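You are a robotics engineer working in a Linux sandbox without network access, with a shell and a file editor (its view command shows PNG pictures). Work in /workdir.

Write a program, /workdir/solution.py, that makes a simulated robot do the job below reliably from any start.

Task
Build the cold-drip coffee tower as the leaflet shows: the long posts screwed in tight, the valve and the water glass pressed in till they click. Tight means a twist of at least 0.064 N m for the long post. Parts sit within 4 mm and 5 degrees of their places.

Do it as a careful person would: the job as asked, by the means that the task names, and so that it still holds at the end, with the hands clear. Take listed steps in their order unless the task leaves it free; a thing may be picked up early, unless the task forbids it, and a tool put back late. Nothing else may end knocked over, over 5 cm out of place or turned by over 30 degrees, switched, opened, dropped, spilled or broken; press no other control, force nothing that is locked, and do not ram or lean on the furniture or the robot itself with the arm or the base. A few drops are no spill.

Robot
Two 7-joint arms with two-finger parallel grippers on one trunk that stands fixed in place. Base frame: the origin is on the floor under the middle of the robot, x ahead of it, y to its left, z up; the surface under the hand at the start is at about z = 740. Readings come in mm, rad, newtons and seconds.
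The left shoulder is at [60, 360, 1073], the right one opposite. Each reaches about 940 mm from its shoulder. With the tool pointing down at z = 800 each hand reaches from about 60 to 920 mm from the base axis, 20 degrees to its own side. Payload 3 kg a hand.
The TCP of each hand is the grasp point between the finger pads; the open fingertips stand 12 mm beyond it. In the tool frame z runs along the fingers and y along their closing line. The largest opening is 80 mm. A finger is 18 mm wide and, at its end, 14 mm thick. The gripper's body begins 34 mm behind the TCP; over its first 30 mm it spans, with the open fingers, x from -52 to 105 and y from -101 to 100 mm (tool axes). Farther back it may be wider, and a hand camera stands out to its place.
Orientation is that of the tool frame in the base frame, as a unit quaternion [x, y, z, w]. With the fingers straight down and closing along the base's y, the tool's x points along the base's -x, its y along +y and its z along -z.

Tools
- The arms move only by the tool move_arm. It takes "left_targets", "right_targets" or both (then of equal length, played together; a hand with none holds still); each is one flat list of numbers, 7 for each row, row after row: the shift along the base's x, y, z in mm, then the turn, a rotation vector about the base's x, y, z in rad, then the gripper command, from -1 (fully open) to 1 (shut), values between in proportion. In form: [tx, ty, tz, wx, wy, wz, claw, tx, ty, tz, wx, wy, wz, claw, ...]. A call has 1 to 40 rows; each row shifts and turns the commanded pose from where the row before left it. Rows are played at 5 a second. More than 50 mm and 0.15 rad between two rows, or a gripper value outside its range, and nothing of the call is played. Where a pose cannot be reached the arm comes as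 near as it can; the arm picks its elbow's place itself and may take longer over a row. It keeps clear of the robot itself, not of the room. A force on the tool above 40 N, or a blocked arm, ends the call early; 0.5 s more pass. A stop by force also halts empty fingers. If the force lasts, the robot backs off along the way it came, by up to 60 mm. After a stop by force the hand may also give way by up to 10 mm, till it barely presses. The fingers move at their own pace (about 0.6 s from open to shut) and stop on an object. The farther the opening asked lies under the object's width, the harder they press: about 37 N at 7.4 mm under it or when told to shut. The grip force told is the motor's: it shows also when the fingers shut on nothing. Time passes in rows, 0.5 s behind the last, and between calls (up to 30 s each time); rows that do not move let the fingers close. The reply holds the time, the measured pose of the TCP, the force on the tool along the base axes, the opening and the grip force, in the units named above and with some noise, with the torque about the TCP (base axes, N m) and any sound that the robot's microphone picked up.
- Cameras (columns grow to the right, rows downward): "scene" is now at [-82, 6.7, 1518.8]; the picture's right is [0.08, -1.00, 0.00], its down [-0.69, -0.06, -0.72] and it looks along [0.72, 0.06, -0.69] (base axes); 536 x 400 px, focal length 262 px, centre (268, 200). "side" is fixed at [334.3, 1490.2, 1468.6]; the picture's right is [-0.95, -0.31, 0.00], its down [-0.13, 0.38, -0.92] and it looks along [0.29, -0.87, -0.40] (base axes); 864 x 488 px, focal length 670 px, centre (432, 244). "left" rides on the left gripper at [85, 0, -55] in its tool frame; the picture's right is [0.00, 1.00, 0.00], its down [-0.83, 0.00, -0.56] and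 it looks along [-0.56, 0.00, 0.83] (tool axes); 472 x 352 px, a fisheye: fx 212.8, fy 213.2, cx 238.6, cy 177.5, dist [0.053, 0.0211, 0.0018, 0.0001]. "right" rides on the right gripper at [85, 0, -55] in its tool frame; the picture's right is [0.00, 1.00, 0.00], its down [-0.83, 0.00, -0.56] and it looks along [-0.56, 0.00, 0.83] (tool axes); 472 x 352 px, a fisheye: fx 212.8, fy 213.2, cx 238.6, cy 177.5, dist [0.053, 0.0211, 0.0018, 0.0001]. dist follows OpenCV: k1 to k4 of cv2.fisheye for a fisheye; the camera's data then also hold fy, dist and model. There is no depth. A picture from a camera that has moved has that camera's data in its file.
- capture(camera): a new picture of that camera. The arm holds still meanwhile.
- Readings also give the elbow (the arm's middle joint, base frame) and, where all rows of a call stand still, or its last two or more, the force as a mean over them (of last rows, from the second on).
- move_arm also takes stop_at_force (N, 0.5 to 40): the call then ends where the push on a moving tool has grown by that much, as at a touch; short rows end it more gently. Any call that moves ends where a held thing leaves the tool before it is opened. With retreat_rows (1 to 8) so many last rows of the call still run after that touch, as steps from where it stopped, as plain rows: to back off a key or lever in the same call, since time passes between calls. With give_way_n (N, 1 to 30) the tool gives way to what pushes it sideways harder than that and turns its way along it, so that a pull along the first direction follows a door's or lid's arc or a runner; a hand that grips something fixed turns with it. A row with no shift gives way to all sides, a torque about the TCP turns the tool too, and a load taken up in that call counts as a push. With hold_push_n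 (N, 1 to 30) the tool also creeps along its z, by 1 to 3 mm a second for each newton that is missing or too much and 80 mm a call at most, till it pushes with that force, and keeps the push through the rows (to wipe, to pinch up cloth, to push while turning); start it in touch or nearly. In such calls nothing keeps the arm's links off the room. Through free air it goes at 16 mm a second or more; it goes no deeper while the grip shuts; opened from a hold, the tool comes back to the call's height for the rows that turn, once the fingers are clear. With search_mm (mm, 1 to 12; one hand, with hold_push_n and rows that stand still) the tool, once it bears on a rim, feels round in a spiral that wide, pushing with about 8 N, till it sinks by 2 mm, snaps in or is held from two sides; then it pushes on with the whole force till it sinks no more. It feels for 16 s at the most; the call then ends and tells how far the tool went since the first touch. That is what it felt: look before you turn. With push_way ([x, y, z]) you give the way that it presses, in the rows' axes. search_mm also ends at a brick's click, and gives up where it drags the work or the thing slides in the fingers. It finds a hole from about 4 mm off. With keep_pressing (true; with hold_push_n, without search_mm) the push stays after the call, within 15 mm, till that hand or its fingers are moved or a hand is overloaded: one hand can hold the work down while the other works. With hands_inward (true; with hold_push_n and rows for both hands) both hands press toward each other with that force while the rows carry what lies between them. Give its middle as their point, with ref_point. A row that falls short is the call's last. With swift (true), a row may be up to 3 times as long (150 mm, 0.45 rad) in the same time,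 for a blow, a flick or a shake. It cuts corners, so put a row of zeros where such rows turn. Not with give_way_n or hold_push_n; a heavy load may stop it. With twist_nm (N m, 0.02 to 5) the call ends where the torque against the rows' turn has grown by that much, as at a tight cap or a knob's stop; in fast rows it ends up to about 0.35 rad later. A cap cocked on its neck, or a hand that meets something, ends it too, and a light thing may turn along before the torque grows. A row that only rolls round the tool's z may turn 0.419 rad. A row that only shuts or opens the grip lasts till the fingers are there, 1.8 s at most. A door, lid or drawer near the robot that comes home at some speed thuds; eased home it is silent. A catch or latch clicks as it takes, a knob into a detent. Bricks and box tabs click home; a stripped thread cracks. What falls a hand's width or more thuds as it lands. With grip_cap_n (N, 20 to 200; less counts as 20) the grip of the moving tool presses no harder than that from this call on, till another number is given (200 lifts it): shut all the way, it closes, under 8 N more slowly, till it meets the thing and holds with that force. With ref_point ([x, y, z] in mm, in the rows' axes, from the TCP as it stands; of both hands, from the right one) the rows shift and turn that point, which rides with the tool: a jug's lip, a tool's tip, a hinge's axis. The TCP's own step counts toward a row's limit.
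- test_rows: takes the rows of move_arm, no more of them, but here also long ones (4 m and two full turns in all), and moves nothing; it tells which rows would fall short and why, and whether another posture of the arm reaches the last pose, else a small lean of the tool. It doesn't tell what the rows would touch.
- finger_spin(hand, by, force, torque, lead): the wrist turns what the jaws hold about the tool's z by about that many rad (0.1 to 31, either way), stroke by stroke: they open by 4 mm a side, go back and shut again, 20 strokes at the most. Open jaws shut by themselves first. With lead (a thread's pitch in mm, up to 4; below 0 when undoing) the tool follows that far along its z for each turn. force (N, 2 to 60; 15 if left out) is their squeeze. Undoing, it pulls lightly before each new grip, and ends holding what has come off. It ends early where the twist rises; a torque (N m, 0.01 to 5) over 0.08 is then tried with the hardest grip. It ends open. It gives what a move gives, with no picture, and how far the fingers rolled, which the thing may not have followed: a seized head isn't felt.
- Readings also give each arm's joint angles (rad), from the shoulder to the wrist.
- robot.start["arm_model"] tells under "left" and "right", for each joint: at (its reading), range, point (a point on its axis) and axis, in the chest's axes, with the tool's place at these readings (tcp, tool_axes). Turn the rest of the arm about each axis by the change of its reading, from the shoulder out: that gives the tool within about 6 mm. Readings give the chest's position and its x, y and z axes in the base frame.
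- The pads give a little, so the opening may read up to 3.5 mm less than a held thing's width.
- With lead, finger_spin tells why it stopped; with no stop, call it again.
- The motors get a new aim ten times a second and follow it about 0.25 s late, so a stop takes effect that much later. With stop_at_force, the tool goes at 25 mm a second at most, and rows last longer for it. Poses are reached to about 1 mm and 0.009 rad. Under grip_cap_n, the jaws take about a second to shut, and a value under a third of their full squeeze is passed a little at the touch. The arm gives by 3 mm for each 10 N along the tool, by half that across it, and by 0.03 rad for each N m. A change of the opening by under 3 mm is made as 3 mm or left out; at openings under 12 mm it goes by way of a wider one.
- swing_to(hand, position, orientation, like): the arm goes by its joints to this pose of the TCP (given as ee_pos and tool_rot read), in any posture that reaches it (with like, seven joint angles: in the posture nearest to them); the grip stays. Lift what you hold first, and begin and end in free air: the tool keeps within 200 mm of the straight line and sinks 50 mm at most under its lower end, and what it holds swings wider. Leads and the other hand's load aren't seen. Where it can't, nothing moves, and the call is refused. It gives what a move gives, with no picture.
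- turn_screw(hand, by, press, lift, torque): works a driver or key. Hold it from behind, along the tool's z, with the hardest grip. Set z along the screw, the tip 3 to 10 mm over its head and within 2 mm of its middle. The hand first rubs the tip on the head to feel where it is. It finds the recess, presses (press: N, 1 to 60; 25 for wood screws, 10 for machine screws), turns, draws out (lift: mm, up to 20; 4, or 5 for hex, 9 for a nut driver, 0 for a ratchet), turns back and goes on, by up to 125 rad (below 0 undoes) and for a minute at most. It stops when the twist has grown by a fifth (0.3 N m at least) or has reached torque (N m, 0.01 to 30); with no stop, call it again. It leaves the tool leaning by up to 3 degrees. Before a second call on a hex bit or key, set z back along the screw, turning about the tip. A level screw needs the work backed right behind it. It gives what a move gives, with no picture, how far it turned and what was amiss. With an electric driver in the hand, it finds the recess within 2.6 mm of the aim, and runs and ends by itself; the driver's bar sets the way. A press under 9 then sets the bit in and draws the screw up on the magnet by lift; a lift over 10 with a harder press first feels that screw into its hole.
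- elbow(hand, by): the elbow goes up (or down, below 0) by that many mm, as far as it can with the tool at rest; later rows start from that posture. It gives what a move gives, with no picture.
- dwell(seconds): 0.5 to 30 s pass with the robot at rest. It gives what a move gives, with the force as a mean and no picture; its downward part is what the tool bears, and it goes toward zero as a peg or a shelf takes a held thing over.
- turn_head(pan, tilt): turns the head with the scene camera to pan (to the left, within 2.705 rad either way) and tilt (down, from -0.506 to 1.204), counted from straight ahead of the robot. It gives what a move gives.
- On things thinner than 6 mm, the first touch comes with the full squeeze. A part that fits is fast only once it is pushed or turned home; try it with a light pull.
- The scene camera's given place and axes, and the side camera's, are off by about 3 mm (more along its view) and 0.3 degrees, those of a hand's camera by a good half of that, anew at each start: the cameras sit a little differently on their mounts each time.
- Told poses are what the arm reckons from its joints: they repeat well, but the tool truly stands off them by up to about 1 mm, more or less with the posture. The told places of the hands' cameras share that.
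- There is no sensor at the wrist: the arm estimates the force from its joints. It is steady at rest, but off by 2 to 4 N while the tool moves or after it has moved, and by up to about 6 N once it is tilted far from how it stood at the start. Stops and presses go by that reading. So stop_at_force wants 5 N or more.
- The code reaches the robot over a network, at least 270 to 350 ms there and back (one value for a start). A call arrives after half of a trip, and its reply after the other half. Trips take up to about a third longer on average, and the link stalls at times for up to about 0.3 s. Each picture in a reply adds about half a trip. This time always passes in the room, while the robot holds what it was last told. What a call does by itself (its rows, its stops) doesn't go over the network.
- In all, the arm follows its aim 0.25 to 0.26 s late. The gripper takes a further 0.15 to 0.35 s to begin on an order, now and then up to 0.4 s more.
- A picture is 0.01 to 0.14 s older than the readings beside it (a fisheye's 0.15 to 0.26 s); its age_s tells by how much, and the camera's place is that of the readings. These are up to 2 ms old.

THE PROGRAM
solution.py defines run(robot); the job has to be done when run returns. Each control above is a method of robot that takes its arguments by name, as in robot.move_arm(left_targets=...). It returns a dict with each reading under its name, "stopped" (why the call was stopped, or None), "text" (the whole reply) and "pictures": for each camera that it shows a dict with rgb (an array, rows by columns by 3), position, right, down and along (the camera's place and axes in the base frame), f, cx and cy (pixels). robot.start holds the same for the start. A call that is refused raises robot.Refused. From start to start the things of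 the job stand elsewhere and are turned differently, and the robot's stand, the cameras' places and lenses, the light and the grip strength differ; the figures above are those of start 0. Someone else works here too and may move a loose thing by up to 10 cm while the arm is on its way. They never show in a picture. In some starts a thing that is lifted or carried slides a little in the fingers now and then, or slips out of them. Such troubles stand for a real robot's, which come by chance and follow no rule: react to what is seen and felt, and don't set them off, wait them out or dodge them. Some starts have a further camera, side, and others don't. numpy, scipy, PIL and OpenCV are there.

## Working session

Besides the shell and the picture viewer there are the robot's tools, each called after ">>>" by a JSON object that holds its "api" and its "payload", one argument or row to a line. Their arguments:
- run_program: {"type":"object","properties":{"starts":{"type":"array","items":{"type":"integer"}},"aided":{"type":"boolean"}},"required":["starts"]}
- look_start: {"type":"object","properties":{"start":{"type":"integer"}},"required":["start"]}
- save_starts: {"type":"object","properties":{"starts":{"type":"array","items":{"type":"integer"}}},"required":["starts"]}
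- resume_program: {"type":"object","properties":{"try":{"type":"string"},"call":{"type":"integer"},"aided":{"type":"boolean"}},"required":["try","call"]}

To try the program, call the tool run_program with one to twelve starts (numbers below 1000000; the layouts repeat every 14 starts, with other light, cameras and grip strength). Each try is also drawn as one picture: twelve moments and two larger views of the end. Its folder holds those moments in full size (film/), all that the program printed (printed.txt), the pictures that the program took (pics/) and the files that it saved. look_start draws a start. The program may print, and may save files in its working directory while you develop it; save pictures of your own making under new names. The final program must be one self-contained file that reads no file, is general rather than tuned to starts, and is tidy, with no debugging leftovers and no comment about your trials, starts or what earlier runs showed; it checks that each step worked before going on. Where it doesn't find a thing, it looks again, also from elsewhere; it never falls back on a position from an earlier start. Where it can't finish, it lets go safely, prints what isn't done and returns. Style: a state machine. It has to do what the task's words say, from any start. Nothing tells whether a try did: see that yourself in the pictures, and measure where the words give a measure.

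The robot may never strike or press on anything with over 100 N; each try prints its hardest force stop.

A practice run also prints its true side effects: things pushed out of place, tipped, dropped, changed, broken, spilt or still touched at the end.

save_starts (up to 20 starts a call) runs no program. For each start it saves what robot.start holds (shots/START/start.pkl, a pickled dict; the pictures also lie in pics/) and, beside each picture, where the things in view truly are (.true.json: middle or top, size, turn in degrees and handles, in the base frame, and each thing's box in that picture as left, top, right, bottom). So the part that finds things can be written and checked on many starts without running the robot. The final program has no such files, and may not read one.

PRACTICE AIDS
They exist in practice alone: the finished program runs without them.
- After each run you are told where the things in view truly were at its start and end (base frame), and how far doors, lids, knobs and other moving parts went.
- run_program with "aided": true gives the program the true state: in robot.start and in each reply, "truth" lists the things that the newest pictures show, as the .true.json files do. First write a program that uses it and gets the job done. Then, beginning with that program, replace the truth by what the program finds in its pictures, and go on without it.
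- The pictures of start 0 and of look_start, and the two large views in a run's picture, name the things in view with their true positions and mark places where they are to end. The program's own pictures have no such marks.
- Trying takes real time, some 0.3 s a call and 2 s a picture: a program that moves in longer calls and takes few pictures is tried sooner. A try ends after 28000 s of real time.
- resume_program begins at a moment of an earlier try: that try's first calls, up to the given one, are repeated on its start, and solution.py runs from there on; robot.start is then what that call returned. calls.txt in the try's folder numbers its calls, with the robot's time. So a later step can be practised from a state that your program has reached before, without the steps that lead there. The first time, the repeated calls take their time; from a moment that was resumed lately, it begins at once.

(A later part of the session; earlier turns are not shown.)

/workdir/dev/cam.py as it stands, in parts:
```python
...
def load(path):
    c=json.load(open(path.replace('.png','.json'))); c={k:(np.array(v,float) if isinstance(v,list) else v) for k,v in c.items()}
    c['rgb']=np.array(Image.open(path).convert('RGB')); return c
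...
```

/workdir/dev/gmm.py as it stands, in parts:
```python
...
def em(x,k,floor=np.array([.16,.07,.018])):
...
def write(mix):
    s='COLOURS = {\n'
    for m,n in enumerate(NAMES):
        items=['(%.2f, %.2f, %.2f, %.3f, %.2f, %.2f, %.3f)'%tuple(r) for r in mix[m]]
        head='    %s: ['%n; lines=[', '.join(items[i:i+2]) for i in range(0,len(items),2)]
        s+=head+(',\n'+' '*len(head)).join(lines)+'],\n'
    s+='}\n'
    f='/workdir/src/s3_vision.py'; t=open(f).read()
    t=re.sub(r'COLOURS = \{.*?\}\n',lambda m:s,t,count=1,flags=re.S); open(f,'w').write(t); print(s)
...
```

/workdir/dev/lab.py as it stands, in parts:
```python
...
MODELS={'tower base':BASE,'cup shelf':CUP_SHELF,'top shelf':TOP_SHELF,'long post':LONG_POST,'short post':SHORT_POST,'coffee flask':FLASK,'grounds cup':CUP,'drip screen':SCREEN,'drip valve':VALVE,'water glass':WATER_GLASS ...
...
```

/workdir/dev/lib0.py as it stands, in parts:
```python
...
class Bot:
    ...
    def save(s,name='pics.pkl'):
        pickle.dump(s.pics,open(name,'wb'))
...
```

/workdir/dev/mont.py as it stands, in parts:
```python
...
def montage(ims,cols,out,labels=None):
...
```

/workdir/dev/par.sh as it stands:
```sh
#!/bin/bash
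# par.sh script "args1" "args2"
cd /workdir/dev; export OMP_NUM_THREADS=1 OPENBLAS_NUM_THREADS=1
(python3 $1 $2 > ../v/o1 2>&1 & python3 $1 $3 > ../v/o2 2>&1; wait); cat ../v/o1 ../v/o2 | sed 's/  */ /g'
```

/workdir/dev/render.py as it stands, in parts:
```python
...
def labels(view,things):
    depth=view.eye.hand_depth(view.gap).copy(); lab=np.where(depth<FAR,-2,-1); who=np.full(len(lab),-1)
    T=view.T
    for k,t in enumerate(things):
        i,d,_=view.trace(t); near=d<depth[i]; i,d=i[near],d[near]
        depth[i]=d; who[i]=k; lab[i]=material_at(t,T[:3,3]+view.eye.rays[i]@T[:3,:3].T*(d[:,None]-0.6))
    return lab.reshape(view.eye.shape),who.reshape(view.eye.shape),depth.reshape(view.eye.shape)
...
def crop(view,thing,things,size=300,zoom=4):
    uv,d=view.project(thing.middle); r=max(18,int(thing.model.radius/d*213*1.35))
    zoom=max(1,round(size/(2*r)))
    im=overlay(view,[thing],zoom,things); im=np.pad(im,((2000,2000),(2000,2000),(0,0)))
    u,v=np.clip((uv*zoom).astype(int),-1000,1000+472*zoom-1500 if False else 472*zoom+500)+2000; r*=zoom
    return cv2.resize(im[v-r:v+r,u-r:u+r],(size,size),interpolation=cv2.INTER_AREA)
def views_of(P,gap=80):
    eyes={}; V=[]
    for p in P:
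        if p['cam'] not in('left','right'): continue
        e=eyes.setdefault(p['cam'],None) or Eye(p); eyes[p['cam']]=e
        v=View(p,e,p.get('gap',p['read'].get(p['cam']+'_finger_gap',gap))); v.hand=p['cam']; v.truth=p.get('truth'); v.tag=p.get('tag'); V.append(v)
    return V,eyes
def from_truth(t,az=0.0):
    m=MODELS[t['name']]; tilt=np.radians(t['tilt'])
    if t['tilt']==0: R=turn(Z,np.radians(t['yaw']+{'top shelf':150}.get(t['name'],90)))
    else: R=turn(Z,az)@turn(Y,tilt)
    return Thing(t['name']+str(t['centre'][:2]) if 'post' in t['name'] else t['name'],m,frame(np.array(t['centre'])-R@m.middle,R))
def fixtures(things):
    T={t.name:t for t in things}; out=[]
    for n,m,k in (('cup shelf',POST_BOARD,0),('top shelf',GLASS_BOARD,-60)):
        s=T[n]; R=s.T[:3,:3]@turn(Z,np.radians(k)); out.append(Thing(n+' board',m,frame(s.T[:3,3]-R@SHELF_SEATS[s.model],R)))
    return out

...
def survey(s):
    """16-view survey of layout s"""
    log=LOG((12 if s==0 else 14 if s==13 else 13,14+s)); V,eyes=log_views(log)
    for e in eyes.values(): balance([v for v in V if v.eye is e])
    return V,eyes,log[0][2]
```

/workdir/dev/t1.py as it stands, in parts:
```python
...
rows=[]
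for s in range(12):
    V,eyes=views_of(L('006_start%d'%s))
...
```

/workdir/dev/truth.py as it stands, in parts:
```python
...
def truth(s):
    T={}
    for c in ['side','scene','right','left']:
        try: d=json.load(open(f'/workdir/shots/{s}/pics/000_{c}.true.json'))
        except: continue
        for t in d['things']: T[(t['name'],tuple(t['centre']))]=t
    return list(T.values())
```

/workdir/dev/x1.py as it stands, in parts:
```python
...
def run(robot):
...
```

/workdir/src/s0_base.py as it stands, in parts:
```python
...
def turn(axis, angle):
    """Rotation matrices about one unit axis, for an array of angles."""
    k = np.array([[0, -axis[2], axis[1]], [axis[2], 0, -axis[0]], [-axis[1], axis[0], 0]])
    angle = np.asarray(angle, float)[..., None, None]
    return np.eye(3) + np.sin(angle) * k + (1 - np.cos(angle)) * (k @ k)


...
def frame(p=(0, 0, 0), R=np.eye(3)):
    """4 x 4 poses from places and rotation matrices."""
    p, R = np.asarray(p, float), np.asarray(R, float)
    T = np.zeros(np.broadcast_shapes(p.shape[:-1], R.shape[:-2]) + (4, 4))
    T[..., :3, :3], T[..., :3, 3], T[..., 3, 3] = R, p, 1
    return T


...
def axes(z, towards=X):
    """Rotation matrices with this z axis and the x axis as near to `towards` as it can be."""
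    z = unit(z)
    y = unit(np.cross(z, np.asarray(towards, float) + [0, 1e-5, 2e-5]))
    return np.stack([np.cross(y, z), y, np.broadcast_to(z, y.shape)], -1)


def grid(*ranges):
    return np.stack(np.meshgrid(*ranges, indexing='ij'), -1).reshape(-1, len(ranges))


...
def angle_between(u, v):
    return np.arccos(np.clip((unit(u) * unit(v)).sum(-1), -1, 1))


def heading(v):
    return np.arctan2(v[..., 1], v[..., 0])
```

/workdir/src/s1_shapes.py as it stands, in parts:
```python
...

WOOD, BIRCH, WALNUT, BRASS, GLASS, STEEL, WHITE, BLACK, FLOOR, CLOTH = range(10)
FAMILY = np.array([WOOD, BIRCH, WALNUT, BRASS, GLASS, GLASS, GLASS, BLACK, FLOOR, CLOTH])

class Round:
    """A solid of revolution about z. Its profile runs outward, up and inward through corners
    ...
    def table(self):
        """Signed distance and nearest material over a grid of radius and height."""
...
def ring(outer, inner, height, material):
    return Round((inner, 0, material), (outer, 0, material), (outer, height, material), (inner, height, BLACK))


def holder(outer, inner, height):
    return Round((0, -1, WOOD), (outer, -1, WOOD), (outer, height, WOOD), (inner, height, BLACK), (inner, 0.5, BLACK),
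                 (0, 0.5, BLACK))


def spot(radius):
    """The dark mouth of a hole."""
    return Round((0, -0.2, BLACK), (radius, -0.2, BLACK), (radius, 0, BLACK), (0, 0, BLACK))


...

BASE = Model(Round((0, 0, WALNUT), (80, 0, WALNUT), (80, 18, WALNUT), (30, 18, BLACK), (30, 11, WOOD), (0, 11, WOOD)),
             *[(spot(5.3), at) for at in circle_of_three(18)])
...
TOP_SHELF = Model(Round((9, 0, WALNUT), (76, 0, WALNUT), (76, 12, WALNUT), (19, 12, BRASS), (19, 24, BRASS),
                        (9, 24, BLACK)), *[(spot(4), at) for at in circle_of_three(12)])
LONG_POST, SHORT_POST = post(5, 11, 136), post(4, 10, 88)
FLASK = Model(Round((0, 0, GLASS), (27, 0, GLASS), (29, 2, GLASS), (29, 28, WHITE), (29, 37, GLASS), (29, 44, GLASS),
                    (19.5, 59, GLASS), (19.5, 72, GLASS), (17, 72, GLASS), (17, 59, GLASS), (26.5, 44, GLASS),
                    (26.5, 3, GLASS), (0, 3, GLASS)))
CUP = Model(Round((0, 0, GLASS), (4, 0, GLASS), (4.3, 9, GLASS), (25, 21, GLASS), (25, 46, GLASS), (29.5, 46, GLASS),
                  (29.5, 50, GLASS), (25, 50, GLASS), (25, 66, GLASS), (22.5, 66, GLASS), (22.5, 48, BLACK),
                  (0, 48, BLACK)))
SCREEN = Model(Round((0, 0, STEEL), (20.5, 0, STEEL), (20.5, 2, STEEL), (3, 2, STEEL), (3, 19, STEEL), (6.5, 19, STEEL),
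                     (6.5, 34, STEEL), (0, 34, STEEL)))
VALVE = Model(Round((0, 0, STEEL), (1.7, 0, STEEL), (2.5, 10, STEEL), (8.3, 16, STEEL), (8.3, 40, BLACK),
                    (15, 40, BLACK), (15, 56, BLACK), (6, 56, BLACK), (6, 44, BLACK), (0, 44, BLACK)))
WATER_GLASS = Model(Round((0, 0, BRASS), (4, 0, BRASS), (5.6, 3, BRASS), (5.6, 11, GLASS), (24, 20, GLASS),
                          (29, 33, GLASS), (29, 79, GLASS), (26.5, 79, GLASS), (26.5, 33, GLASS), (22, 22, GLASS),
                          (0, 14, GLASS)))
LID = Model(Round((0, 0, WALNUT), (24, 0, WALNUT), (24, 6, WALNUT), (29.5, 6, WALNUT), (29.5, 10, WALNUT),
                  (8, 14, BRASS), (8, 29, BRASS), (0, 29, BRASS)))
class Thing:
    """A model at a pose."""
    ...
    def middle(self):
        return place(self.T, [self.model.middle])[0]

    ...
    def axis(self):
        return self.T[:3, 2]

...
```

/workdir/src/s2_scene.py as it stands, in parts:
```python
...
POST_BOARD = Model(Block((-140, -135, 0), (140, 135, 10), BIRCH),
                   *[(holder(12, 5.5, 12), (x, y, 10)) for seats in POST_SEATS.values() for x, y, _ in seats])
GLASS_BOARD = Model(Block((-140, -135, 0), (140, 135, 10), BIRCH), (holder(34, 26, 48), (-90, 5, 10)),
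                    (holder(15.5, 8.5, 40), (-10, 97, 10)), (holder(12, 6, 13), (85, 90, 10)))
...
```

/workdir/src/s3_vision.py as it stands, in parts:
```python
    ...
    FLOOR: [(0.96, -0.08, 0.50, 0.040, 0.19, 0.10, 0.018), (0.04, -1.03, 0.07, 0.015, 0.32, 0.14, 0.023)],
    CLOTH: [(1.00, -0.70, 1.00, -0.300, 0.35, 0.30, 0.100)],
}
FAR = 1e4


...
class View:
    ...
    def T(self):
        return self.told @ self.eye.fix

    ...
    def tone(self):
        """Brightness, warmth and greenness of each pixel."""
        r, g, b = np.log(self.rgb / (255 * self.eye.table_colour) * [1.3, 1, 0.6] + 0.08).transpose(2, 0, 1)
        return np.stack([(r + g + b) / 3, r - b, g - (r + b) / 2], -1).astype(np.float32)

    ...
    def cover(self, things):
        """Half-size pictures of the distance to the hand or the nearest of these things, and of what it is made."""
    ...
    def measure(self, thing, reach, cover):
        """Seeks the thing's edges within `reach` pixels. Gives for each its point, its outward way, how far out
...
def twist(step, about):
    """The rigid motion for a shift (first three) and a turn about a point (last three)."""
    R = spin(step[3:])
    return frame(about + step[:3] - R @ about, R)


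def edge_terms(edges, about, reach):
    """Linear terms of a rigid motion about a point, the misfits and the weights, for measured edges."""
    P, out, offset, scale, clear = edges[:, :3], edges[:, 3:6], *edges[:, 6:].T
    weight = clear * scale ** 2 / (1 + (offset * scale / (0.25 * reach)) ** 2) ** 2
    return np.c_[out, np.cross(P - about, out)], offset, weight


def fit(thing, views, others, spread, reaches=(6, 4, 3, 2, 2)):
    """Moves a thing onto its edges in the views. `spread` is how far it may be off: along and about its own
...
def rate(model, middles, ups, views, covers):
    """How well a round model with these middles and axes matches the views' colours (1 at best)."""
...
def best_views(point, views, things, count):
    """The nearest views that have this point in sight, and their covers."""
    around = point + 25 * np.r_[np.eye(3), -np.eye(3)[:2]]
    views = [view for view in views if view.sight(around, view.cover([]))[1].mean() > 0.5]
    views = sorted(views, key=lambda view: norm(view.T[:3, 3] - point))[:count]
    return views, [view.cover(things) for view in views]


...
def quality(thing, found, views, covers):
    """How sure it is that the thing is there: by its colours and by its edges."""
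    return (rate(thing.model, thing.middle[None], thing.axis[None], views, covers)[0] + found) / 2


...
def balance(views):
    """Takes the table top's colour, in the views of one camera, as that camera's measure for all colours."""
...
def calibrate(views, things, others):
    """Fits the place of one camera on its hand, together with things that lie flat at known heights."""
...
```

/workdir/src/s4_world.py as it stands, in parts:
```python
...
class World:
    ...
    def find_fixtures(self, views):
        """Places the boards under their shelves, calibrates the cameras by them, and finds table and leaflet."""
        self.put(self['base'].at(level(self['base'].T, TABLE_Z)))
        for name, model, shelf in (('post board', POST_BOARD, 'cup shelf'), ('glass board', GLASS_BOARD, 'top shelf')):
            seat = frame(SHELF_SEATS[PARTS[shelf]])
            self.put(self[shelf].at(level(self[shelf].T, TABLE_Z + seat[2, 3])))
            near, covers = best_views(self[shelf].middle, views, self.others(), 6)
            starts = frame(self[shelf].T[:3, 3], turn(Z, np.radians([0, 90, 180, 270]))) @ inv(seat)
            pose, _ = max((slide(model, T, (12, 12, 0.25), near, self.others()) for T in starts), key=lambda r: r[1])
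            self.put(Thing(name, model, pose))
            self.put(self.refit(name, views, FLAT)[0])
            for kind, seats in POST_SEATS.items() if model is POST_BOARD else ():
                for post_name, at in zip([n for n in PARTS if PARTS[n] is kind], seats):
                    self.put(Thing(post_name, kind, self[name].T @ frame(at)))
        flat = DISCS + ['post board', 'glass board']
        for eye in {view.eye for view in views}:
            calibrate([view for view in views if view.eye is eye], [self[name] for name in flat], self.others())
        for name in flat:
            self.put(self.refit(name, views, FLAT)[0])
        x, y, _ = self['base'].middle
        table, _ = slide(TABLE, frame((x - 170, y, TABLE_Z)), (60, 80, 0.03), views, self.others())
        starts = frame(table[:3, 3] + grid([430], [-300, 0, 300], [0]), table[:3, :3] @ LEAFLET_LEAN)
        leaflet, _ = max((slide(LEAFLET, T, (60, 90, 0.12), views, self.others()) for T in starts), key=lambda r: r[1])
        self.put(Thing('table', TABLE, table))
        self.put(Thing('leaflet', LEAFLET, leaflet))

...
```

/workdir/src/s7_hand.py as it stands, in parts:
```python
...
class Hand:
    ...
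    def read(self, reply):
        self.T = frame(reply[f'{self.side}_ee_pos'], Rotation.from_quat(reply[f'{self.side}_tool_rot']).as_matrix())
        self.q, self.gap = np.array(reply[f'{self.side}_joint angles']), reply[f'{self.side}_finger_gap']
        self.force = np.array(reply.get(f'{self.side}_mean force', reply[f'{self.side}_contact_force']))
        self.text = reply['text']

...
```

```bash
cd /workdir/dev; cat > data.py <<'EOF'
"""ground-truth scenes for training: (views, things) with calibrated cameras"""
from render import *
LOOSEM=(FLASK,CUP,WATER_GLASS,SCREEN,VALVE,LID)
def truth_things(s,V,az=None):
    tt=[t for t in truth(s) if t['name'] in MODELS]
    th=[from_truth(t) for t in tt if MODELS[t['name']] not in LOOSEM]; th+=fixtures(th)
    loose=[t for t in tt if MODELS[t['name']] in LOOSEM]
    if az is None:
        for e in {v.eye for v in V}: calibrate([v for v in V if v.eye is e],[t for t in th if t.model.radius>75],th)
        az={}
        for t in loose:
            m=MODELS[t['name']]; c=np.array(t['centre'],float); near,covers=best_views(c,V,th,8)
            tilts=[t['tilt']] if t['tilt'] else [0,180]
            G=np.radians(grid(tilts,np.arange(0,360,3))); ups=np.c_[np.sin(G[:,0])*np.cos(G[:,1]),np.sin(G[:,0])*np.sin(G[:,1]),np.cos(G[:,0])]
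            extra=np.array([180-t['tilt']]); G2=np.radians(grid(extra,np.arange(0,360,3))); ups=np.r_[ups,np.c_[np.sin(G2[:,0])*np.cos(G2[:,1]),np.sin(G2[:,0])*np.sin(G2[:,1]),np.cos(G2[:,0])]]
            sc=rate(m,np.tile(c,(len(ups),1)),ups,near,covers); res=[]
            for k in range(4):
                u=ups[sc.argmax()]; sc[ups@u>.85]=-9
                x,f=fit(Thing(t['name'],m,frame(c-u*m.middle[2],axes(u))),near,th,(.5,.5,.5,.1,.1,.1)); res.append((quality(x,f,near,covers),x.axis))
            q,u=max(res,key=lambda r:r[0]); tl=np.degrees(angle_between(u,Z)); tl=t['tilt'] if abs(tl-t['tilt'])<abs(180-tl-t['tilt']) or t['tilt']>60 else 180-t['tilt']
            az[t['name']]=(tl,heading(u),q)
    for t in loose:
        tl,a,_=az[t['name']]; R=turn(Z,a)@turn(Y,np.radians(tl)); m=MODELS[t['name']]
        th.append(Thing(t['name'],m,frame(np.array(t['centre'])-R@m.middle,R)))
    return th,az
def scene(s):
    V,eyes,st=survey(s); d=pickle.load(open('/workdir/v/gt%d.pkl'%s,'rb'))
    for h,e in eyes.items(): e.fix=d['fix'][h]; e.hands.clear()
    return V,truth_things(s,V,d['az'])[0]
if __name__=='__main__':
    for s in map(int,sys.argv[1:]):
        V,eyes,_=survey(s); th,az=truth_things(s,V)
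        print(s,[(n.split()[1],int(a[0]),int(np.degrees(a[1])),round(float(a[2]),2)) for n,a in az.items()])
        pickle.dump({'az':az,'fix':{h:e.fix for h,e in eyes.items()}},open('/workdir/v/gt%d.pkl'%s,'wb'))
EOF
./par.sh data.py "0 1 2 3 4 5 6" "7 8 9 10 11 12 13"
python3 -c "
from data import *
ims=[]
for s in range(14):
    V,th=scene(s)
    for n in ('grounds cup','drip valve','water glass'):
        t=[x for x in th if x.name==n][0]; near,_=best_views(t.middle,V,[],1); ims.append(crop(near[0],t,th,170))
montage(ims,9,'../v/a.png',[k//3 for k in range(42)])"
```

```text
0 [('flask', 18, 89, 0.67), ('cup', 0, 169, 0.66), ('screen', 27, -83, 0.56), ('lid', 0, 6, 0.7), ('valve', 75, -88, 0.5), ('glass', 43, -156, 0.69)]
1 [('flask', 0, 125, 0.68), ('cup', 0, 153, 0.72), ('screen', 0, -26, 0.65), ('lid', 14, -81, 0.72), ('valve', 75, -43, 0.54), ('glass', 90, 147, 0.65)]
2 [('flask', 17, 96, 0.64), ('cup', 80, 178, 0.65), ('screen', 26, -87, 0.54), ('lid', 0, 125, 0.71), ('valve', 75, -25, 0.5), ('glass', 43, 112, 0.63)]
3 [('flask', 16, 130, 0.69), ('cup', 0, -94, 0.7), ('screen', 0, 140, 0.56), ('lid', 16, -98, 0.61), ('valve', 75, 7, 0.61), ('glass', 90, -162, 0.67)]
4 [('flask', 0, 116, 0.69), ('cup', 0, 45, 0.68), ('screen', 18, 178, 0.55), ('lid', 17, -110, 0.65), ('valve', 75, 37, 0.58), ('glass', 90, 92, 0.65)]
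5 [('flask', 0, 52, 0.61), ('cup', 0, -179, 0.6), ('screen', 0, -40, 0.56), ('lid', 0, -14, 0.7), ('valve', 75, -66, 0.49), ('glass', 43, 134, 0.59)]
6 [('flask', 0, 90, 0.67), ('cup', 0, 107, 0.64), ('screen', 0, -90, 0.57), ('lid', 14, -84, 0.68), ('valve', 87, 71, 0.58), ('glass', 90, -68, 0.7)]
7 [('flask', 17, 171, 0.7), ('cup', 0, -110, 0.7), ('screen', 0, 57, 0.49), ('lid', 16, -101, 0.56), ('valve', 75, -95, 0.53), ('glass', 90, 64, 0.7)]
8 [('flask', 0, -93, 0.67), ('cup', 0, -81, 0.6), ('screen', 0, -1, 0.55), ('lid', 0, -1, 0.72), ('valve', 75, -156, 0.6), ('glass', 90, -54, 0.54)]
9 [('flask', 0, 131, 0.66), ('cup', 80, -173, 0.63), ('screen', 24, -171, 0.53), ('lid', 0, -2, 0.67), ('valve', 75, 63, 0.53), ('glass', 90, 109, 0.67)]
10 [('flask', 0, -4, 0.6), ('cup', 80, -176, 0.65), ('screen', 16, 178, 0.52), ('lid', 0, -10, 0.71), ('valve', 75, 162, 0.5), ('glass', 90, -10, 0.71)]
11 [('flask', 8, 99, 0.65), ('cup', 0, 116, 0.63), ('screen', 0, 44, 0.56), ('lid', 14, -91, 0.64), ('valve', 75, 48, 0.52), ('glass', 92, 46, 0.69)]
12 [('flask', 0, 168, 0.66), ('cup', 0, 21, 0.63), ('screen', 20, -87, 0.57), ('lid', 0, -5, 0.74), ('valve', 75, 67, 0.51), ('glass', 94, -37, 0.67)]
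13 [('flask', 0, 164, 0.66), ('cup', 0, -147, 0.69), ('screen', 0, -160, 0.56), ('lid', 0, 51, 0.73), ('valve', 76, 139, 0.48), ('glass', 90, -176, 0.66)]
```

View /workdir/v/a.png

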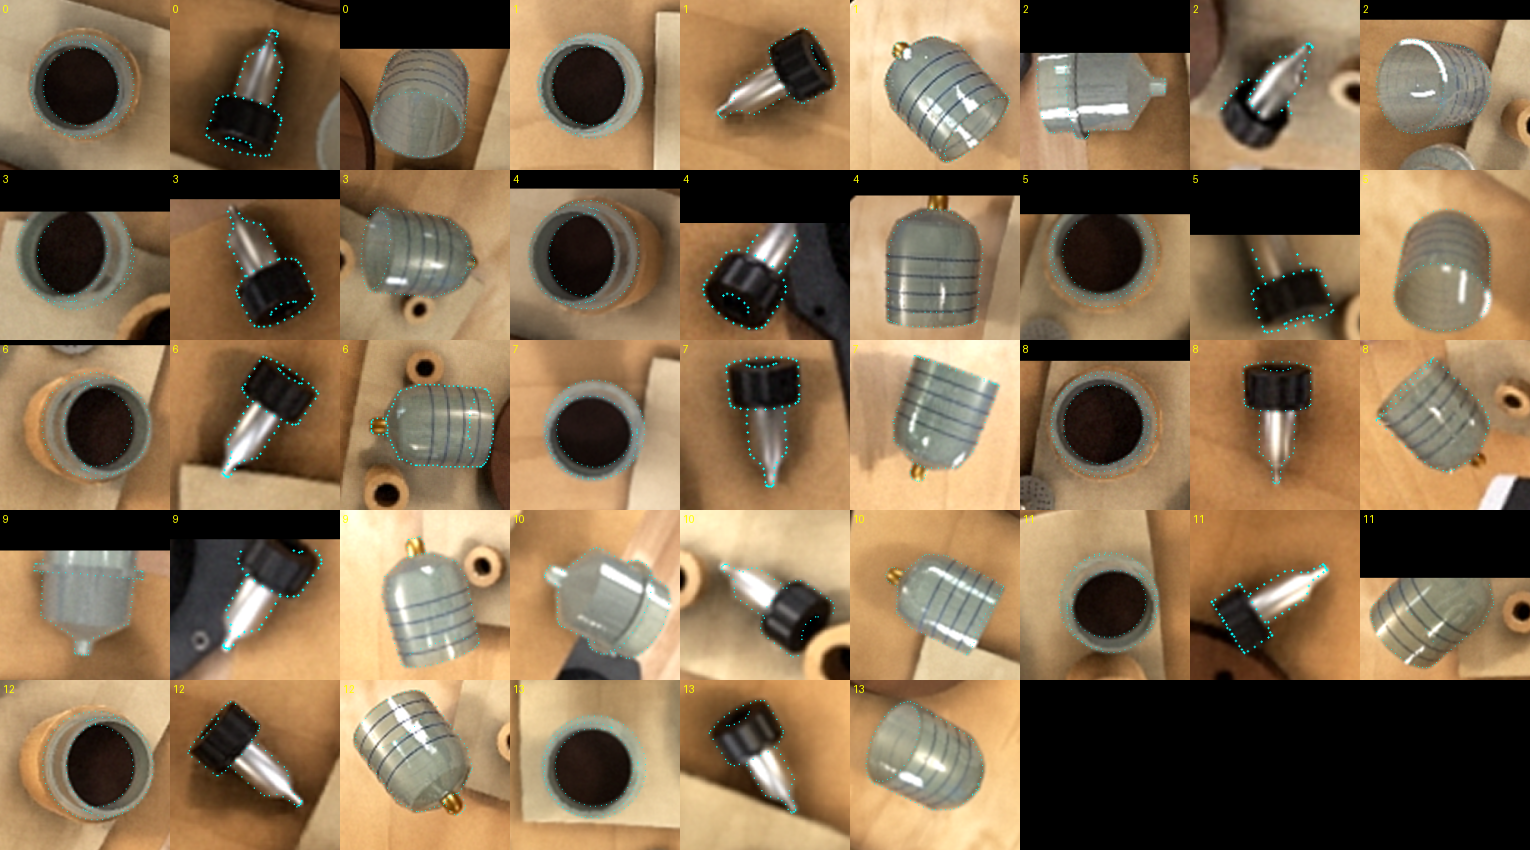

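```bash
cd /workdir/dev; ls ../src ../v/gt*.pkl | tr '\n' ' '; cat > train.py <<'EOF'
from data import *
import gmm
def samples(V,th,table):
    rows=[]; rng=np.random.default_rng(0)
    rounds=[t for t in th]
    for v in V:
        lab,who,depth=labels(v,rounds); T=v.T; rays=v.eye.rays@T[:3,:3].T
        lab=lab.ravel().copy(); free=lab==-1
        with np.errstate(all='ignore'):
            for b in [t for t in th if t.model in(POST_BOARD,GLASS_BOARD)]:
                P=T[:3,3]+rays*((750-T[2,3])/rays[:,2:]); l=(P-b.T[:3,3])@b.T[:3,:3]
                on=free&(rays[:,2]<0)&(np.abs(l[:,0])<135)&(np.abs(l[:,1])<130); lab[on]=BIRCH
                free&=~((rays[:,2]<0)&(np.abs(l[:,0])<152)&(np.abs(l[:,1])<147))
            P=T[:3,3]+rays*((740-T[2,3])/rays[:,2:]); dn=rays[:,2]<-.2
            lab[free&dn&(P[:,0]>table[0]+12)&(P[:,0]<860)&(np.abs(P[:,1]-table[1])<570)]=WOOD
            lab[free&dn&(P[:,0]<table[0]-15)&(P[:,0]>table[0]-150)]=FLOOR
        lab=lab.reshape(v.eye.shape); tone=cv2.GaussianBlur(v.tone,(0,0),.7); tone=cv2.resize(tone,lab.shape[::-1],interpolation=cv2.INTER_NEAREST)
        for m in range(10):
            mask=cv2.erode((lab==m).astype(np.uint8),np.ones((3,3)) if m not in(WHITE,) else np.ones((2,2)))>0
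            if m in(STEEL,BLACK,BRASS,WHITE): mask&=depth<420
            i=np.argwhere(mask)
            if len(i)>400: i=i[rng.choice(len(i),400,replace=False)]
            if len(i): rows.append(np.c_[tone[i[:,0],i[:,1]],np.full(len(i),m),[list(MODELS.values()).index(th[k].model) if k>=0 and th[k].model in MODELS.values() else -1 for k in who[i[:,0],i[:,1]]]])
    return np.concatenate(rows)
TAB={0:(550,117),1:(550,69),2:(600,17),3:(550,115),4:(550,73),5:(550,25),6:(550,73),7:(550,68),8:(550,22),9:(550,69),10:(550,70),11:(550,22),12:(550,68),13:(600,71)}
if __name__=='__main__':
    for s in map(int,sys.argv[1:]):
        V,th=scene(s); np.save('../v/samp%d.npy'%s,samples(V,th,TAB[s]))
EOF
./par.sh train.py "0 1 2 3 4 5 6" "7 8 9 10 11 12 13"
python3 - <<'EOF'
import numpy as np
np.set_printoptions(suppress=True,precision=2,linewidth=170)
N='WOOD BIRCH WALNUT BRASS GLASS STEEL WHITE BLACK FLOOR CLOTH'.split(); M='base cupshelf topshelf long short flask cup screen valve glass lid'.split()+['-']
R=[np.load('../v/samp%d.npy'%s) for s in range(14)]; A=np.concatenate(R)
for m in range(9):
    for k in np.unique(A[A[:,3]==m][:,4]).astype(int):
        x=A[(A[:,3]==m)&(A[:,4]==k)][:,:3]
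        if len(x)>150: print(N[m],M[k],len(x),*[np.percentile(x[:,j],[10,50,90]) for j in range(3)])
print([np.median(r[r[:,3]==0][:,:3],0) for r in R])
EOF
```

```text
../v/gt0.pkl ../v/gt1.pkl ../v/gt10.pkl ../v/gt11.pkl ../v/gt12.pkl ../v/gt13.pkl ../v/gt2.pkl ../v/gt3.pkl ../v/gt4.pkl ../v/gt5.pkl ../v/gt6.pkl ../v/gt7.pkl ../v/gt8.pkl ../v/gt9.pkl  ../src: s0_base.py s1_shapes.py s2_scene.py s3_vision.py s4_world.py s5_arm.py s7_hand.py WOOD - 87866 [-0.19  0.01  0.16] [0.58 0.71 0.79] [0.09 0.11 0.12]
WOOD base 1734 [-0.63 -0.37 -0.22] [0.77 0.83 0.9 ] [0.09 0.11 0.12]
BIRCH - 89600 [-0.24  0.11  0.26] [0.38 0.44 0.5 ] [0.09 0.1  0.11]
WALNUT base 37098 [-1.01 -0.75 -0.45] [0.51 0.8  1.  ] [-0.02  0.01  0.05]
WALNUT cupshelf 19453 [-1.09 -0.86 -0.47] [0.53 0.85 1.04] [0.   0.03 0.07]
WALNUT topshelf 29704 [-0.94 -0.68 -0.27] [0.44 0.71 0.92] [-0.02  0.01  0.04]
WALNUT lid 3345 [-1.17 -0.91 -0.52] [0.5  0.84 1.02] [-0.02  0.02  0.06]
BRASS cupshelf 1191 [-1.91 -1.07 -0.37] [0.94 1.2  1.52] [-0.12  0.22  0.3 ]
BRASS topshelf 5870 [-1.84 -0.45  0.22] [0.83 1.19 1.47] [-0.1   0.29  0.36]
BRASS long 19688 [-1.14 -0.85 -0.58] [1.19 1.64 1.85] [0.22 0.34 0.41]
BRASS short 11208 [-1.03 -0.83 -0.65] [1.32 1.71 1.91] [0.25 0.37 0.45]
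BRASS lid 1619 [-1.74 -0.7   0.01] [0.86 1.27 1.58] [-0.05  0.28  0.41]
GLASS flask 27125 [-0.31 -0.14  0.03] [0.08 0.18 0.29] [0.08 0.1  0.12]
GLASS cup 14105 [-0.44 -0.21  0.05] [0.09 0.17 0.28] [0.06 0.08 0.11]
GLASS glass 19470 [-0.32 -0.11  0.1 ] [0.05 0.14 0.29] [0.07 0.1  0.12]
STEEL long 1951 [-0.86 -0.45 -0.07] [0.22 0.52 0.92] [0.04 0.07 0.16]
STEEL short 693 [-0.8  -0.39  0.08] [0.25 0.57 0.96] [0.05 0.09 0.2 ]
STEEL screen 8363 [-0.54 -0.26  0.46] [0.   0.2  0.31] [0.03 0.05 0.07]
STEEL valve 2282 [-0.32  0.1   0.5 ] [0.05 0.18 0.37] [0.03 0.05 0.06]
WHITE flask 1155 [-0.02  0.24  0.48] [0.09 0.18 0.28] [0.05 0.06 0.08]
BLACK - 12530 [-2.24 -1.7  -0.73] [0.42 0.88 1.18] [-0.1   0.03  0.14]
BLACK base 499 [-2.48 -2.38 -2.17] [0.08 0.3  0.6 ] [-0.17 -0.1  -0.02]
BLACK cupshelf 200 [-2.16 -1.75 -1.31] [0.49 0.79 1.05] [-0.11 -0.    0.08]
BLACK topshelf 662 [-2.36 -2.15 -1.68] [0.3  0.62 1.1 ] [-0.17 -0.08  0.06]
BLACK cup 8005 [-1.88 -1.65 -1.48] [0.44 0.53 0.62] [-0.1  -0.06 -0.02]
BLACK valve 4949 [-2.11 -1.53 -0.94] [0.05 0.21 0.49] [-0.04  0.01  0.04]
FLOOR - 81598 [-1.1  -0.21  0.14] [0.09 0.54 0.68] [0.01 0.04 0.06]
[array([-0.  ,  0.71,  0.1 ]), array([0.03, 0.7 , 0.11]), array([-0.  ,  0.72,  0.11]), array([-0.  ,  0.71,  0.11]), array([0.  , 0.71, 0.11]), array([0.02, 0.7 , 0.11]), array([0.01, 0.71, 0.11]), array([0.02, 0.7 , 0.11]), array([0.01, 0.7 , 0.11]), array([0.  , 0.7 , 0.11]), array([0.01, 0.7 , 0.11]), array([0.01, 0.71, 0.11]), array([0.02, 0.7 , 0.11]), array([0.01, 0.71, 0.11])]
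```

```bash
cd /workdir; python3 - <<'EOF'
f='/workdir/src/s1_shapes.py'; t=open(f).read()
t=t.replace("""WOOD, BIRCH, WALNUT, BRASS, GLASS, STEEL, WHITE, BLACK, FLOOR, CLOTH = range(10)
FAMILY = np.array([WOOD, BIRCH, WALNUT, BRASS, GLASS, GLASS, GLASS, BLACK, FLOOR, CLOTH])""",
"""WOOD, BIRCH, WALNUT, BRASS, GLASS, STEEL, WHITE, BLACK, FLOOR, CLOTH, GROUNDS, HOLE = range(12)
FAMILY = np.array([WOOD, BIRCH, WALNUT, BRASS, GLASS, GLASS, GLASS, BLACK, FLOOR, CLOTH, BLACK, BLACK])""")
t=t.replace("(inner, height, BLACK))","(inner, height, HOLE))").replace("(inner, height, BLACK), (inner, 0.5, BLACK),\n                 (0, 0.5, BLACK))","(inner, height, HOLE), (inner, 0.5, HOLE),\n                 (0, 0.5, HOLE))")
t=t.replace("Round((0, -0.2, BLACK), (radius, -0.2, BLACK), (radius, 0, BLACK), (0, 0, BLACK))","Round((0, -0.2, HOLE), (radius, -0.2, HOLE), (radius, 0, HOLE), (0, 0, HOLE))")
t=t.replace("(30, 18, BLACK)","(30, 18, HOLE)").replace("(9, 24, BLACK)","(9, 24, HOLE)").replace("(22.5, 48, BLACK),\n                  (0, 48, BLACK)","(22.5, 48, GROUNDS),\n                  (0, 48, GROUNDS)")
open(f,'w').write(t)
f='/workdir/dev/gmm.py'; t=open(f).read()
t=t.replace("FLOOR CLOTH'","FLOOR CLOTH GROUNDS HOLE'")
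t=t[:t.index("if __name__")]+'''if __name__=='__main__':
    import glob
    R=np.concatenate([np.load(f) for f in glob.glob('/workdir/v/samp[0-9]*.npy')]); mix={}
    for m,k in {0:2,1:2,2:3,3:3,4:2,5:3,6:1,7:2,8:2,9:2,10:1,11:2}.items():
        x=R[R[:,3]==m]
        if m==3: x=x[x[:,2]>.12]
        if m==5: x=x[x[:,1]<.6]
        if m==11: x=x[x[:,0]<-1.2]
        if m==2: x=x[x[:,0]>-1.6]
        n=np.bincount((x[:,4]+1).astype(int)); p=1/np.sqrt(n[(x[:,4]+1).astype(int)]); x=x[np.random.default_rng(0).choice(len(x),30000,p=p/p.sum())]
        mix[m]=em(x[:,:3],k)
    write(mix)
'''
open(f,'w').write(t)
f='/workdir/dev/train.py'; t=open(f).read()
t=t.replace("range(10)","range(12)").replace("(STEEL,BLACK,BRASS,WHITE)","(STEEL,BLACK,BRASS,WHITE,HOLE)")
t=t.replace("        lab=lab.reshape(v.eye.shape);","""            g=cv2.resize(cv2.blur(v.tone[...,2],(9,9)),v.eye.shape[::-1],interpolation=cv2.INTER_NEAREST).ravel()
            lab[free&dn&(P[:,0]>900)&(P[:,0]<1100)&(P[:,1]<-100)&(P[:,1]>-450)&(g<-.04)]=CLOTH
        lab=lab.reshape(v.eye.shape);""")
open(f,'w').write(t)
f='/workdir/src/s3_vision.py'; t=open(f).read()
t=t.replace("    CLOTH: [(1.00, -0.70, 1.00, -0.300, 0.35, 0.30, 0.100)],\n","    CLOTH: [(1.00, -0.70, 1.00, -0.300, 0.35, 0.30, 0.100)],\n    GROUNDS: [(1,-1.6,.5,-.06,.2,.1,.03)],\n    HOLE: [(1,-2,.7,0,.4,.3,.08)],\n")
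open(f,'w').write(t)
EOF
cd dev; ./par.sh train.py "0 1 2 3 4 5 6" "7 8 9 10 11 12 13"; python3 gmm.py
cat > dims.py <<'EOF'
from data import *
NAMES={m:n for n,m in MODELS.items()}; NAMES[POST_BOARD]='post board'; NAMES[GLASS_BOARD]='glass board'
def params():
    keys=[]
    for m in NAMES:
        for j,(sol,at) in enumerate(m.pieces):
            if isinstance(sol,Round):
                for r,z in sol.a:
                    for k in (key(m,sol,'r',r),key(m,sol,'z',z)):
                        if k not in keys and k[3]>0: keys.append(k)
    return keys
def key(m,sol,kind,v): return (NAMES[m],round(float(sol.a[:,0].max()),2),kind,round(float(v),2))
KEYS=params(); IDX={k:i for i,k in enumerate(KEYS)}
def shape_terms(t,E):
    J=np.zeros((len(E),len(KEYS))); R=t.T[:3,:3]; P=(E[:,:3]-t.T[:3,3])@R; O=E[:,3:6]@R; best=np.full(len(E),.15)
    for sol,at in t.model.rounds:
        p=P-at; q=np.c_[np.hypot(p[:,0],p[:,1]),p[:,2]]; d=sol.b-sol.a
        u=np.clip(((q[:,None]-sol.a)*d).sum(-1)/(d*d).sum(-1),0,1); g=norm(q[:,None]-sol.a-u[...,None]*d,axis=-1); f=g.argmin(1)
        for n in np.flatnonzero(g.min(1)<best):
            best[n]=g[n].min(); J[n]=0; rad=O[n,:2]@p[n,:2]/max(q[n,0],1e-6)
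            for c,w in ((sol.a[f[n]],1-u[n,f[n]]),(sol.b[f[n]],u[n,f[n]])):
                for k,x in ((key(t.model,sol,'r',c[0]),rad),(key(t.model,sol,'z',c[1]),O[n,2])):
                    if k in IDX: J[n,IDX[k]]+=w*x
    return J
def closeups(run):
    s=int(run.split('start')[1])%14; V,eyes=views_of(L(run)); az=pickle.load(open('/workdir/v/gt%d.pkl'%s,'rb'))['az']
    for e in eyes.values(): balance([v for v in V if v.eye is e and v.tool[2,3]>820] or V)
    th=truth_things(s,V,az)[0]; names={t.name for t in th}
    for v in V:
        for t in v.truth or []:
            for x in th:
                if x.name==t['name'] and norm(x.middle-t['centre'])>2.5: names.discard(x.name)
    return V,[t for t in th if t.name in names]
def solve(V,th):
    eyes=list({v.eye for v in V}); G=len(KEYS); ne,nt,nv=len(eyes),len(th),len(V); N=G+6*(ne+nt+nv)
    sig=[1e3]*G+([2]*3+[.004]*3)*ne
    for t in th: sig+=([.3]*3+[.004,.004,.006] if abs(t.axis[2])>.999 else [.3]*3+[.01,.01,.05]) if t.model not in(POST_BOARD,GLASS_BOARD) else [2,2,.1,1e-4,1e-4,.01]
    sig+=([.4]*3+[.0015]*3)*nv; prior=1/np.square(sig); moved=np.zeros(N); th=list(th)
    covers={(i,k):v.cover([o for o in th if o is not t]) for i,v in enumerate(V) for k,t in enumerate(th) if norm(t.middle-v.T[:3,3])<(380 if t.model.radius>70 else 300)} if 0 else None
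    for reach in (7,4,3,3):
        H=np.diag(prior); b=-prior*moved
        for i,v in enumerate(V):
            for k,t in enumerate(th):
                if norm(t.middle-v.T[:3,3])>(380 if t.model.radius>60 else 300): continue
                E=v.measure(t,reach,v.cover([o for o in th if o is not t]))
                if not len(E): continue
                own,off,w=edge_terms(E,t.middle,reach); cam=-edge_terms(E,v.T[:3,3],reach)[0]@np.kron(np.eye(2),v.T[:3,:3]); w=w*.4
                ix=np.r_[np.arange(G),G+6*eyes.index(v.eye)+np.arange(6),G+6*(ne+k)+np.arange(6),G+6*(ne+nt+i)+np.arange(6)]
                J=np.c_[shape_terms(t,E) if reach==3 else np.zeros((len(E),G)),cam,own,cam]; H[np.ix_(ix,ix)]+=J.T*w@J; b[ix]+=J.T@(w*off)
        Hn=inv(H[G:,G:]); red=H[:G,:G]-H[:G,G:]@Hn@H[G:,:G],b[:G]-H[:G,G:]@Hn@b[G:]
        st=Hn@b[G:]; moved[G:]+=st; st=st.reshape(-1,6)
        for e,x in zip(eyes,st): e.fix=e.fix@twist(x,np.zeros(3))
        th=[t.at(twist(x,t.middle)@t.T) for t,x in zip(th,st[ne:])]
        for v,x in zip(V,st[ne+nt:]): v.told=v.told@twist(x,np.zeros(3))
    return red,th,moved[G:].reshape(-1,6)
if __name__=='__main__':
    if sys.argv[1]=='sum':
        R=[pickle.load(open(f,'rb')) for f in glob.glob('/workdir/v/dim_%s*.pkl'%(sys.argv[2] if len(sys.argv)>2 else ''))]
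        H=sum(r[0] for r in R)+np.eye(len(KEYS)); x=np.linalg.solve(H,sum(r[1] for r in R)); sd=np.sqrt(np.diag(inv(H))); last=None
        for k,d,s in zip(KEYS,x,sd):
            if k[:2]!=last: print('\n',k[0],k[1],end=': '); last=k[:2]
            if s<.5: print('%s%g%+.2f'%(k[2],k[3],d),end=' ')
        print()
    else:
      for a in sys.argv[1:]:
        V,th=closeups(a) if '_' in a else scene(int(a)); red,th,m=solve(V,th)
        pickle.dump(red,open('/workdir/v/dim_%s%s.pkl'%('c' if '_' in a else 's',a),'wb'))
        if '_' in a:
            from train import samples,TAB
            np.save('../v/samp9%s.npy'%a,samples(V,th,TAB[int(a.split('start')[1])%14]))
EOF
time ./par.sh dims.py "0 1 2 3 4 5 6 009_start2 009_start3 009_start5 008_start1 003_start0" "7 8 9 10 11 12 13 009_start6 009_start7 008_start9 008_start10 008_start6"; python3 dims.py sum s; python3 dims.py sum c
```

```text
COLOURS = {
    WOOD: [(0.81, 0.01, 0.70, 0.107, 0.16, 0.09, 0.018), (0.19, -0.35, 0.82, 0.110, 0.21, 0.07, 0.018)],
    BIRCH: [(0.86, 0.12, 0.43, 0.100, 0.16, 0.07, 0.018), (0.14, -0.27, 0.48, 0.097, 0.29, 0.07, 0.018)],
    WALNUT: [(0.53, -0.73, 0.75, 0.009, 0.16, 0.10, 0.019), (0.31, -0.97, 0.95, 0.042, 0.17, 0.09, 0.025),
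             (0.16, -0.33, 0.45, 0.001, 0.21, 0.12, 0.025)],
    BRASS: [(0.38, -0.92, 1.77, 0.392, 0.17, 0.11, 0.044), (0.35, -0.46, 1.12, 0.250, 0.37, 0.18, 0.051),
            (0.27, -0.76, 1.49, 0.325, 0.20, 0.12, 0.038)],
    GLASS: [(0.50, -0.21, 0.21, 0.091, 0.17, 0.09, 0.020), (0.50, -0.07, 0.13, 0.097, 0.19, 0.07, 0.022)],
    STEEL: [(0.56, -0.25, 0.25, 0.052, 0.23, 0.08, 0.018), (0.29, 0.33, 0.08, 0.039, 0.24, 0.08, 0.018),
            (0.15, -0.41, 0.49, 0.072, 0.17, 0.08, 0.019)],
    WHITE: [(1.00, 0.24, 0.18, 0.064, 0.21, 0.08, 0.018)],
    BLACK: [(0.56, -1.28, 0.15, 0.009, 0.36, 0.11, 0.024), (0.44, -1.81, 0.35, -0.008, 0.29, 0.17, 0.045)],
    FLOOR: [(0.80, -0.14, 0.56, 0.045, 0.25, 0.11, 0.018), (0.20, -1.25, 0.05, 0.021, 0.48, 0.34, 0.045)],
    CLOTH: [(0.59, -0.32, 0.47, -0.072, 0.37, 0.12, 0.049), (0.41, -0.93, 0.92, -0.270, 0.47, 0.23, 0.110)],
    GROUNDS: [(1.00, -1.66, 0.53, -0.055, 0.17, 0.08, 0.032)],
    HOLE: [(0.68, -2.17, 0.54, -0.082, 0.20, 0.23, 0.054), (0.32, -1.57, 1.05, 0.055, 0.22, 0.17, 0.064)],
}


 tower base 80.0: r80+0.00 z18+0.39 r30+0.12 z11+0.43 
 tower base 5.3: r5.3-0.48 
 cup shelf 76.0: r26+0.02 r76-0.26 z12-0.86 
 cup shelf 4.0: r4-0.08 
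 cup shelf 10.0: r5-0.34 r10-0.12 z10-0.15 
 top shelf 76.0: r9-0.37 r76-0.36 z12-0.76 r19-0.04 z24+0.31 
 top shelf 4.0: r4-0.00 
 long post 7.4: z11+0.99 r7.4-0.27 z122+1.47 r3.3+0.06 z133+0.49 r2+0.20 z136+0.56 
 short post 7.4: r7.4-0.32 z74+1.43 r3.3-0.01 z85+0.34 r2+0.18 
 coffee flask 29.0: r29-0.06 z2+0.97 z28+1.26 z37+1.07 z44+0.86 r19.5+0.32 z72+0.68 r17+0.16 
 grounds cup 29.5: r25+0.06 z21+0.01 z46+0.63 r29.5-0.16 z50+0.77 z66+0.45 r22.5-0.23 z48+1.93 
 drip screen 20.5: r20.5-0.17 z2+1.26 r6.5-0.00 
 drip valve 15.0: r1.7-0.05 r2.5+0.08 r8.3-0.12 z40+0.18 r15-0.22 z56-0.14 
 water glass 29.0: r5.6-0.02 z11-0.24 r24+0.13 r29+0.01 z79+0.03 r26.5-0.06 
 walnut lid 29.5: r29.5-0.10 z10+1.34 r8-0.01 
 post board 12.0: r12-0.03 
 glass board 34.0: r34-0.84 z48+0.27 r26-0.26 
 glass board 15.5: r15.5-0.01 z40+0.13 r8.5-0.08 
 glass board 12.0: r12+0.37 z13-0.27 r6+0.25 

 tower base 80.0: r80-0.03 z18+0.11 r30+0.20 z11+0.18 
 tower base 5.3: r5.3-0.33 
 cup shelf 76.0: r26+0.06 r76-0.27 z12-0.85 
 cup shelf 4.0: r4-0.14 
 cup shelf 10.0: r5-0.29 r10-0.13 z10-0.20 
 top shelf 76.0: r9-0.24 r76-0.28 z12-0.75 r19-0.01 z24+0.08 
 top shelf 4.0: r4+0.04 
 long post 7.4: z11+0.82 r7.4-0.27 z122+1.10 r3.3+0.04 r2-0.03 z136+0.70 
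 short post 7.4: r7.4-0.19 z74+0.92 r3.3+0.04 z85+0.29 r2+0.19 z88+0.28 
 coffee flask 29.0: r27-0.98 r29-0.03 z2+1.02 z28+1.50 z37+0.94 z44+0.82 r19.5+0.31 z72+0.53 r17+0.09 
 grounds cup 29.5: r4+0.14 r25-0.01 z21-0.31 z46+0.42 r29.5-0.05 z50+0.38 z66+0.32 r22.5-0.14 z48+1.42 
 drip screen 20.5: r20.5-0.14 z2+0.84 r3-0.07 z19+0.37 r6.5-0.07 z34-0.11 
 drip valve 15.0: r1.7-0.02 r2.5+0.03 r8.3+0.03 z16-0.52 z40+0.02 r15-0.18 z56-0.23 r6-0.27 
 water glass 29.0: r4-0.34 r5.6+0.05 z11-0.05 r24+0.05 z20-0.35 r29+0.00 z33-0.63 z79+0.06 r26.5-0.05 
 walnut lid 29.5: r24-0.23 z6+0.78 r29.5-0.08 z10+1.23 r8-0.08 z14+0.27 z29+0.10 
 post board 12.0: r12-0.01 z12+0.58 
 glass board 34.0: r34-0.61 z48+0.12 r26-0.21 
 glass board 15.5: r15.5-0.03 z40+0.08 r8.5-0.03 
 glass board 12.0: r12+0.49 z13-0.42 r6+0.27 
real	1m24.913s
user	2m33.598s
sys	0m1.213s
```

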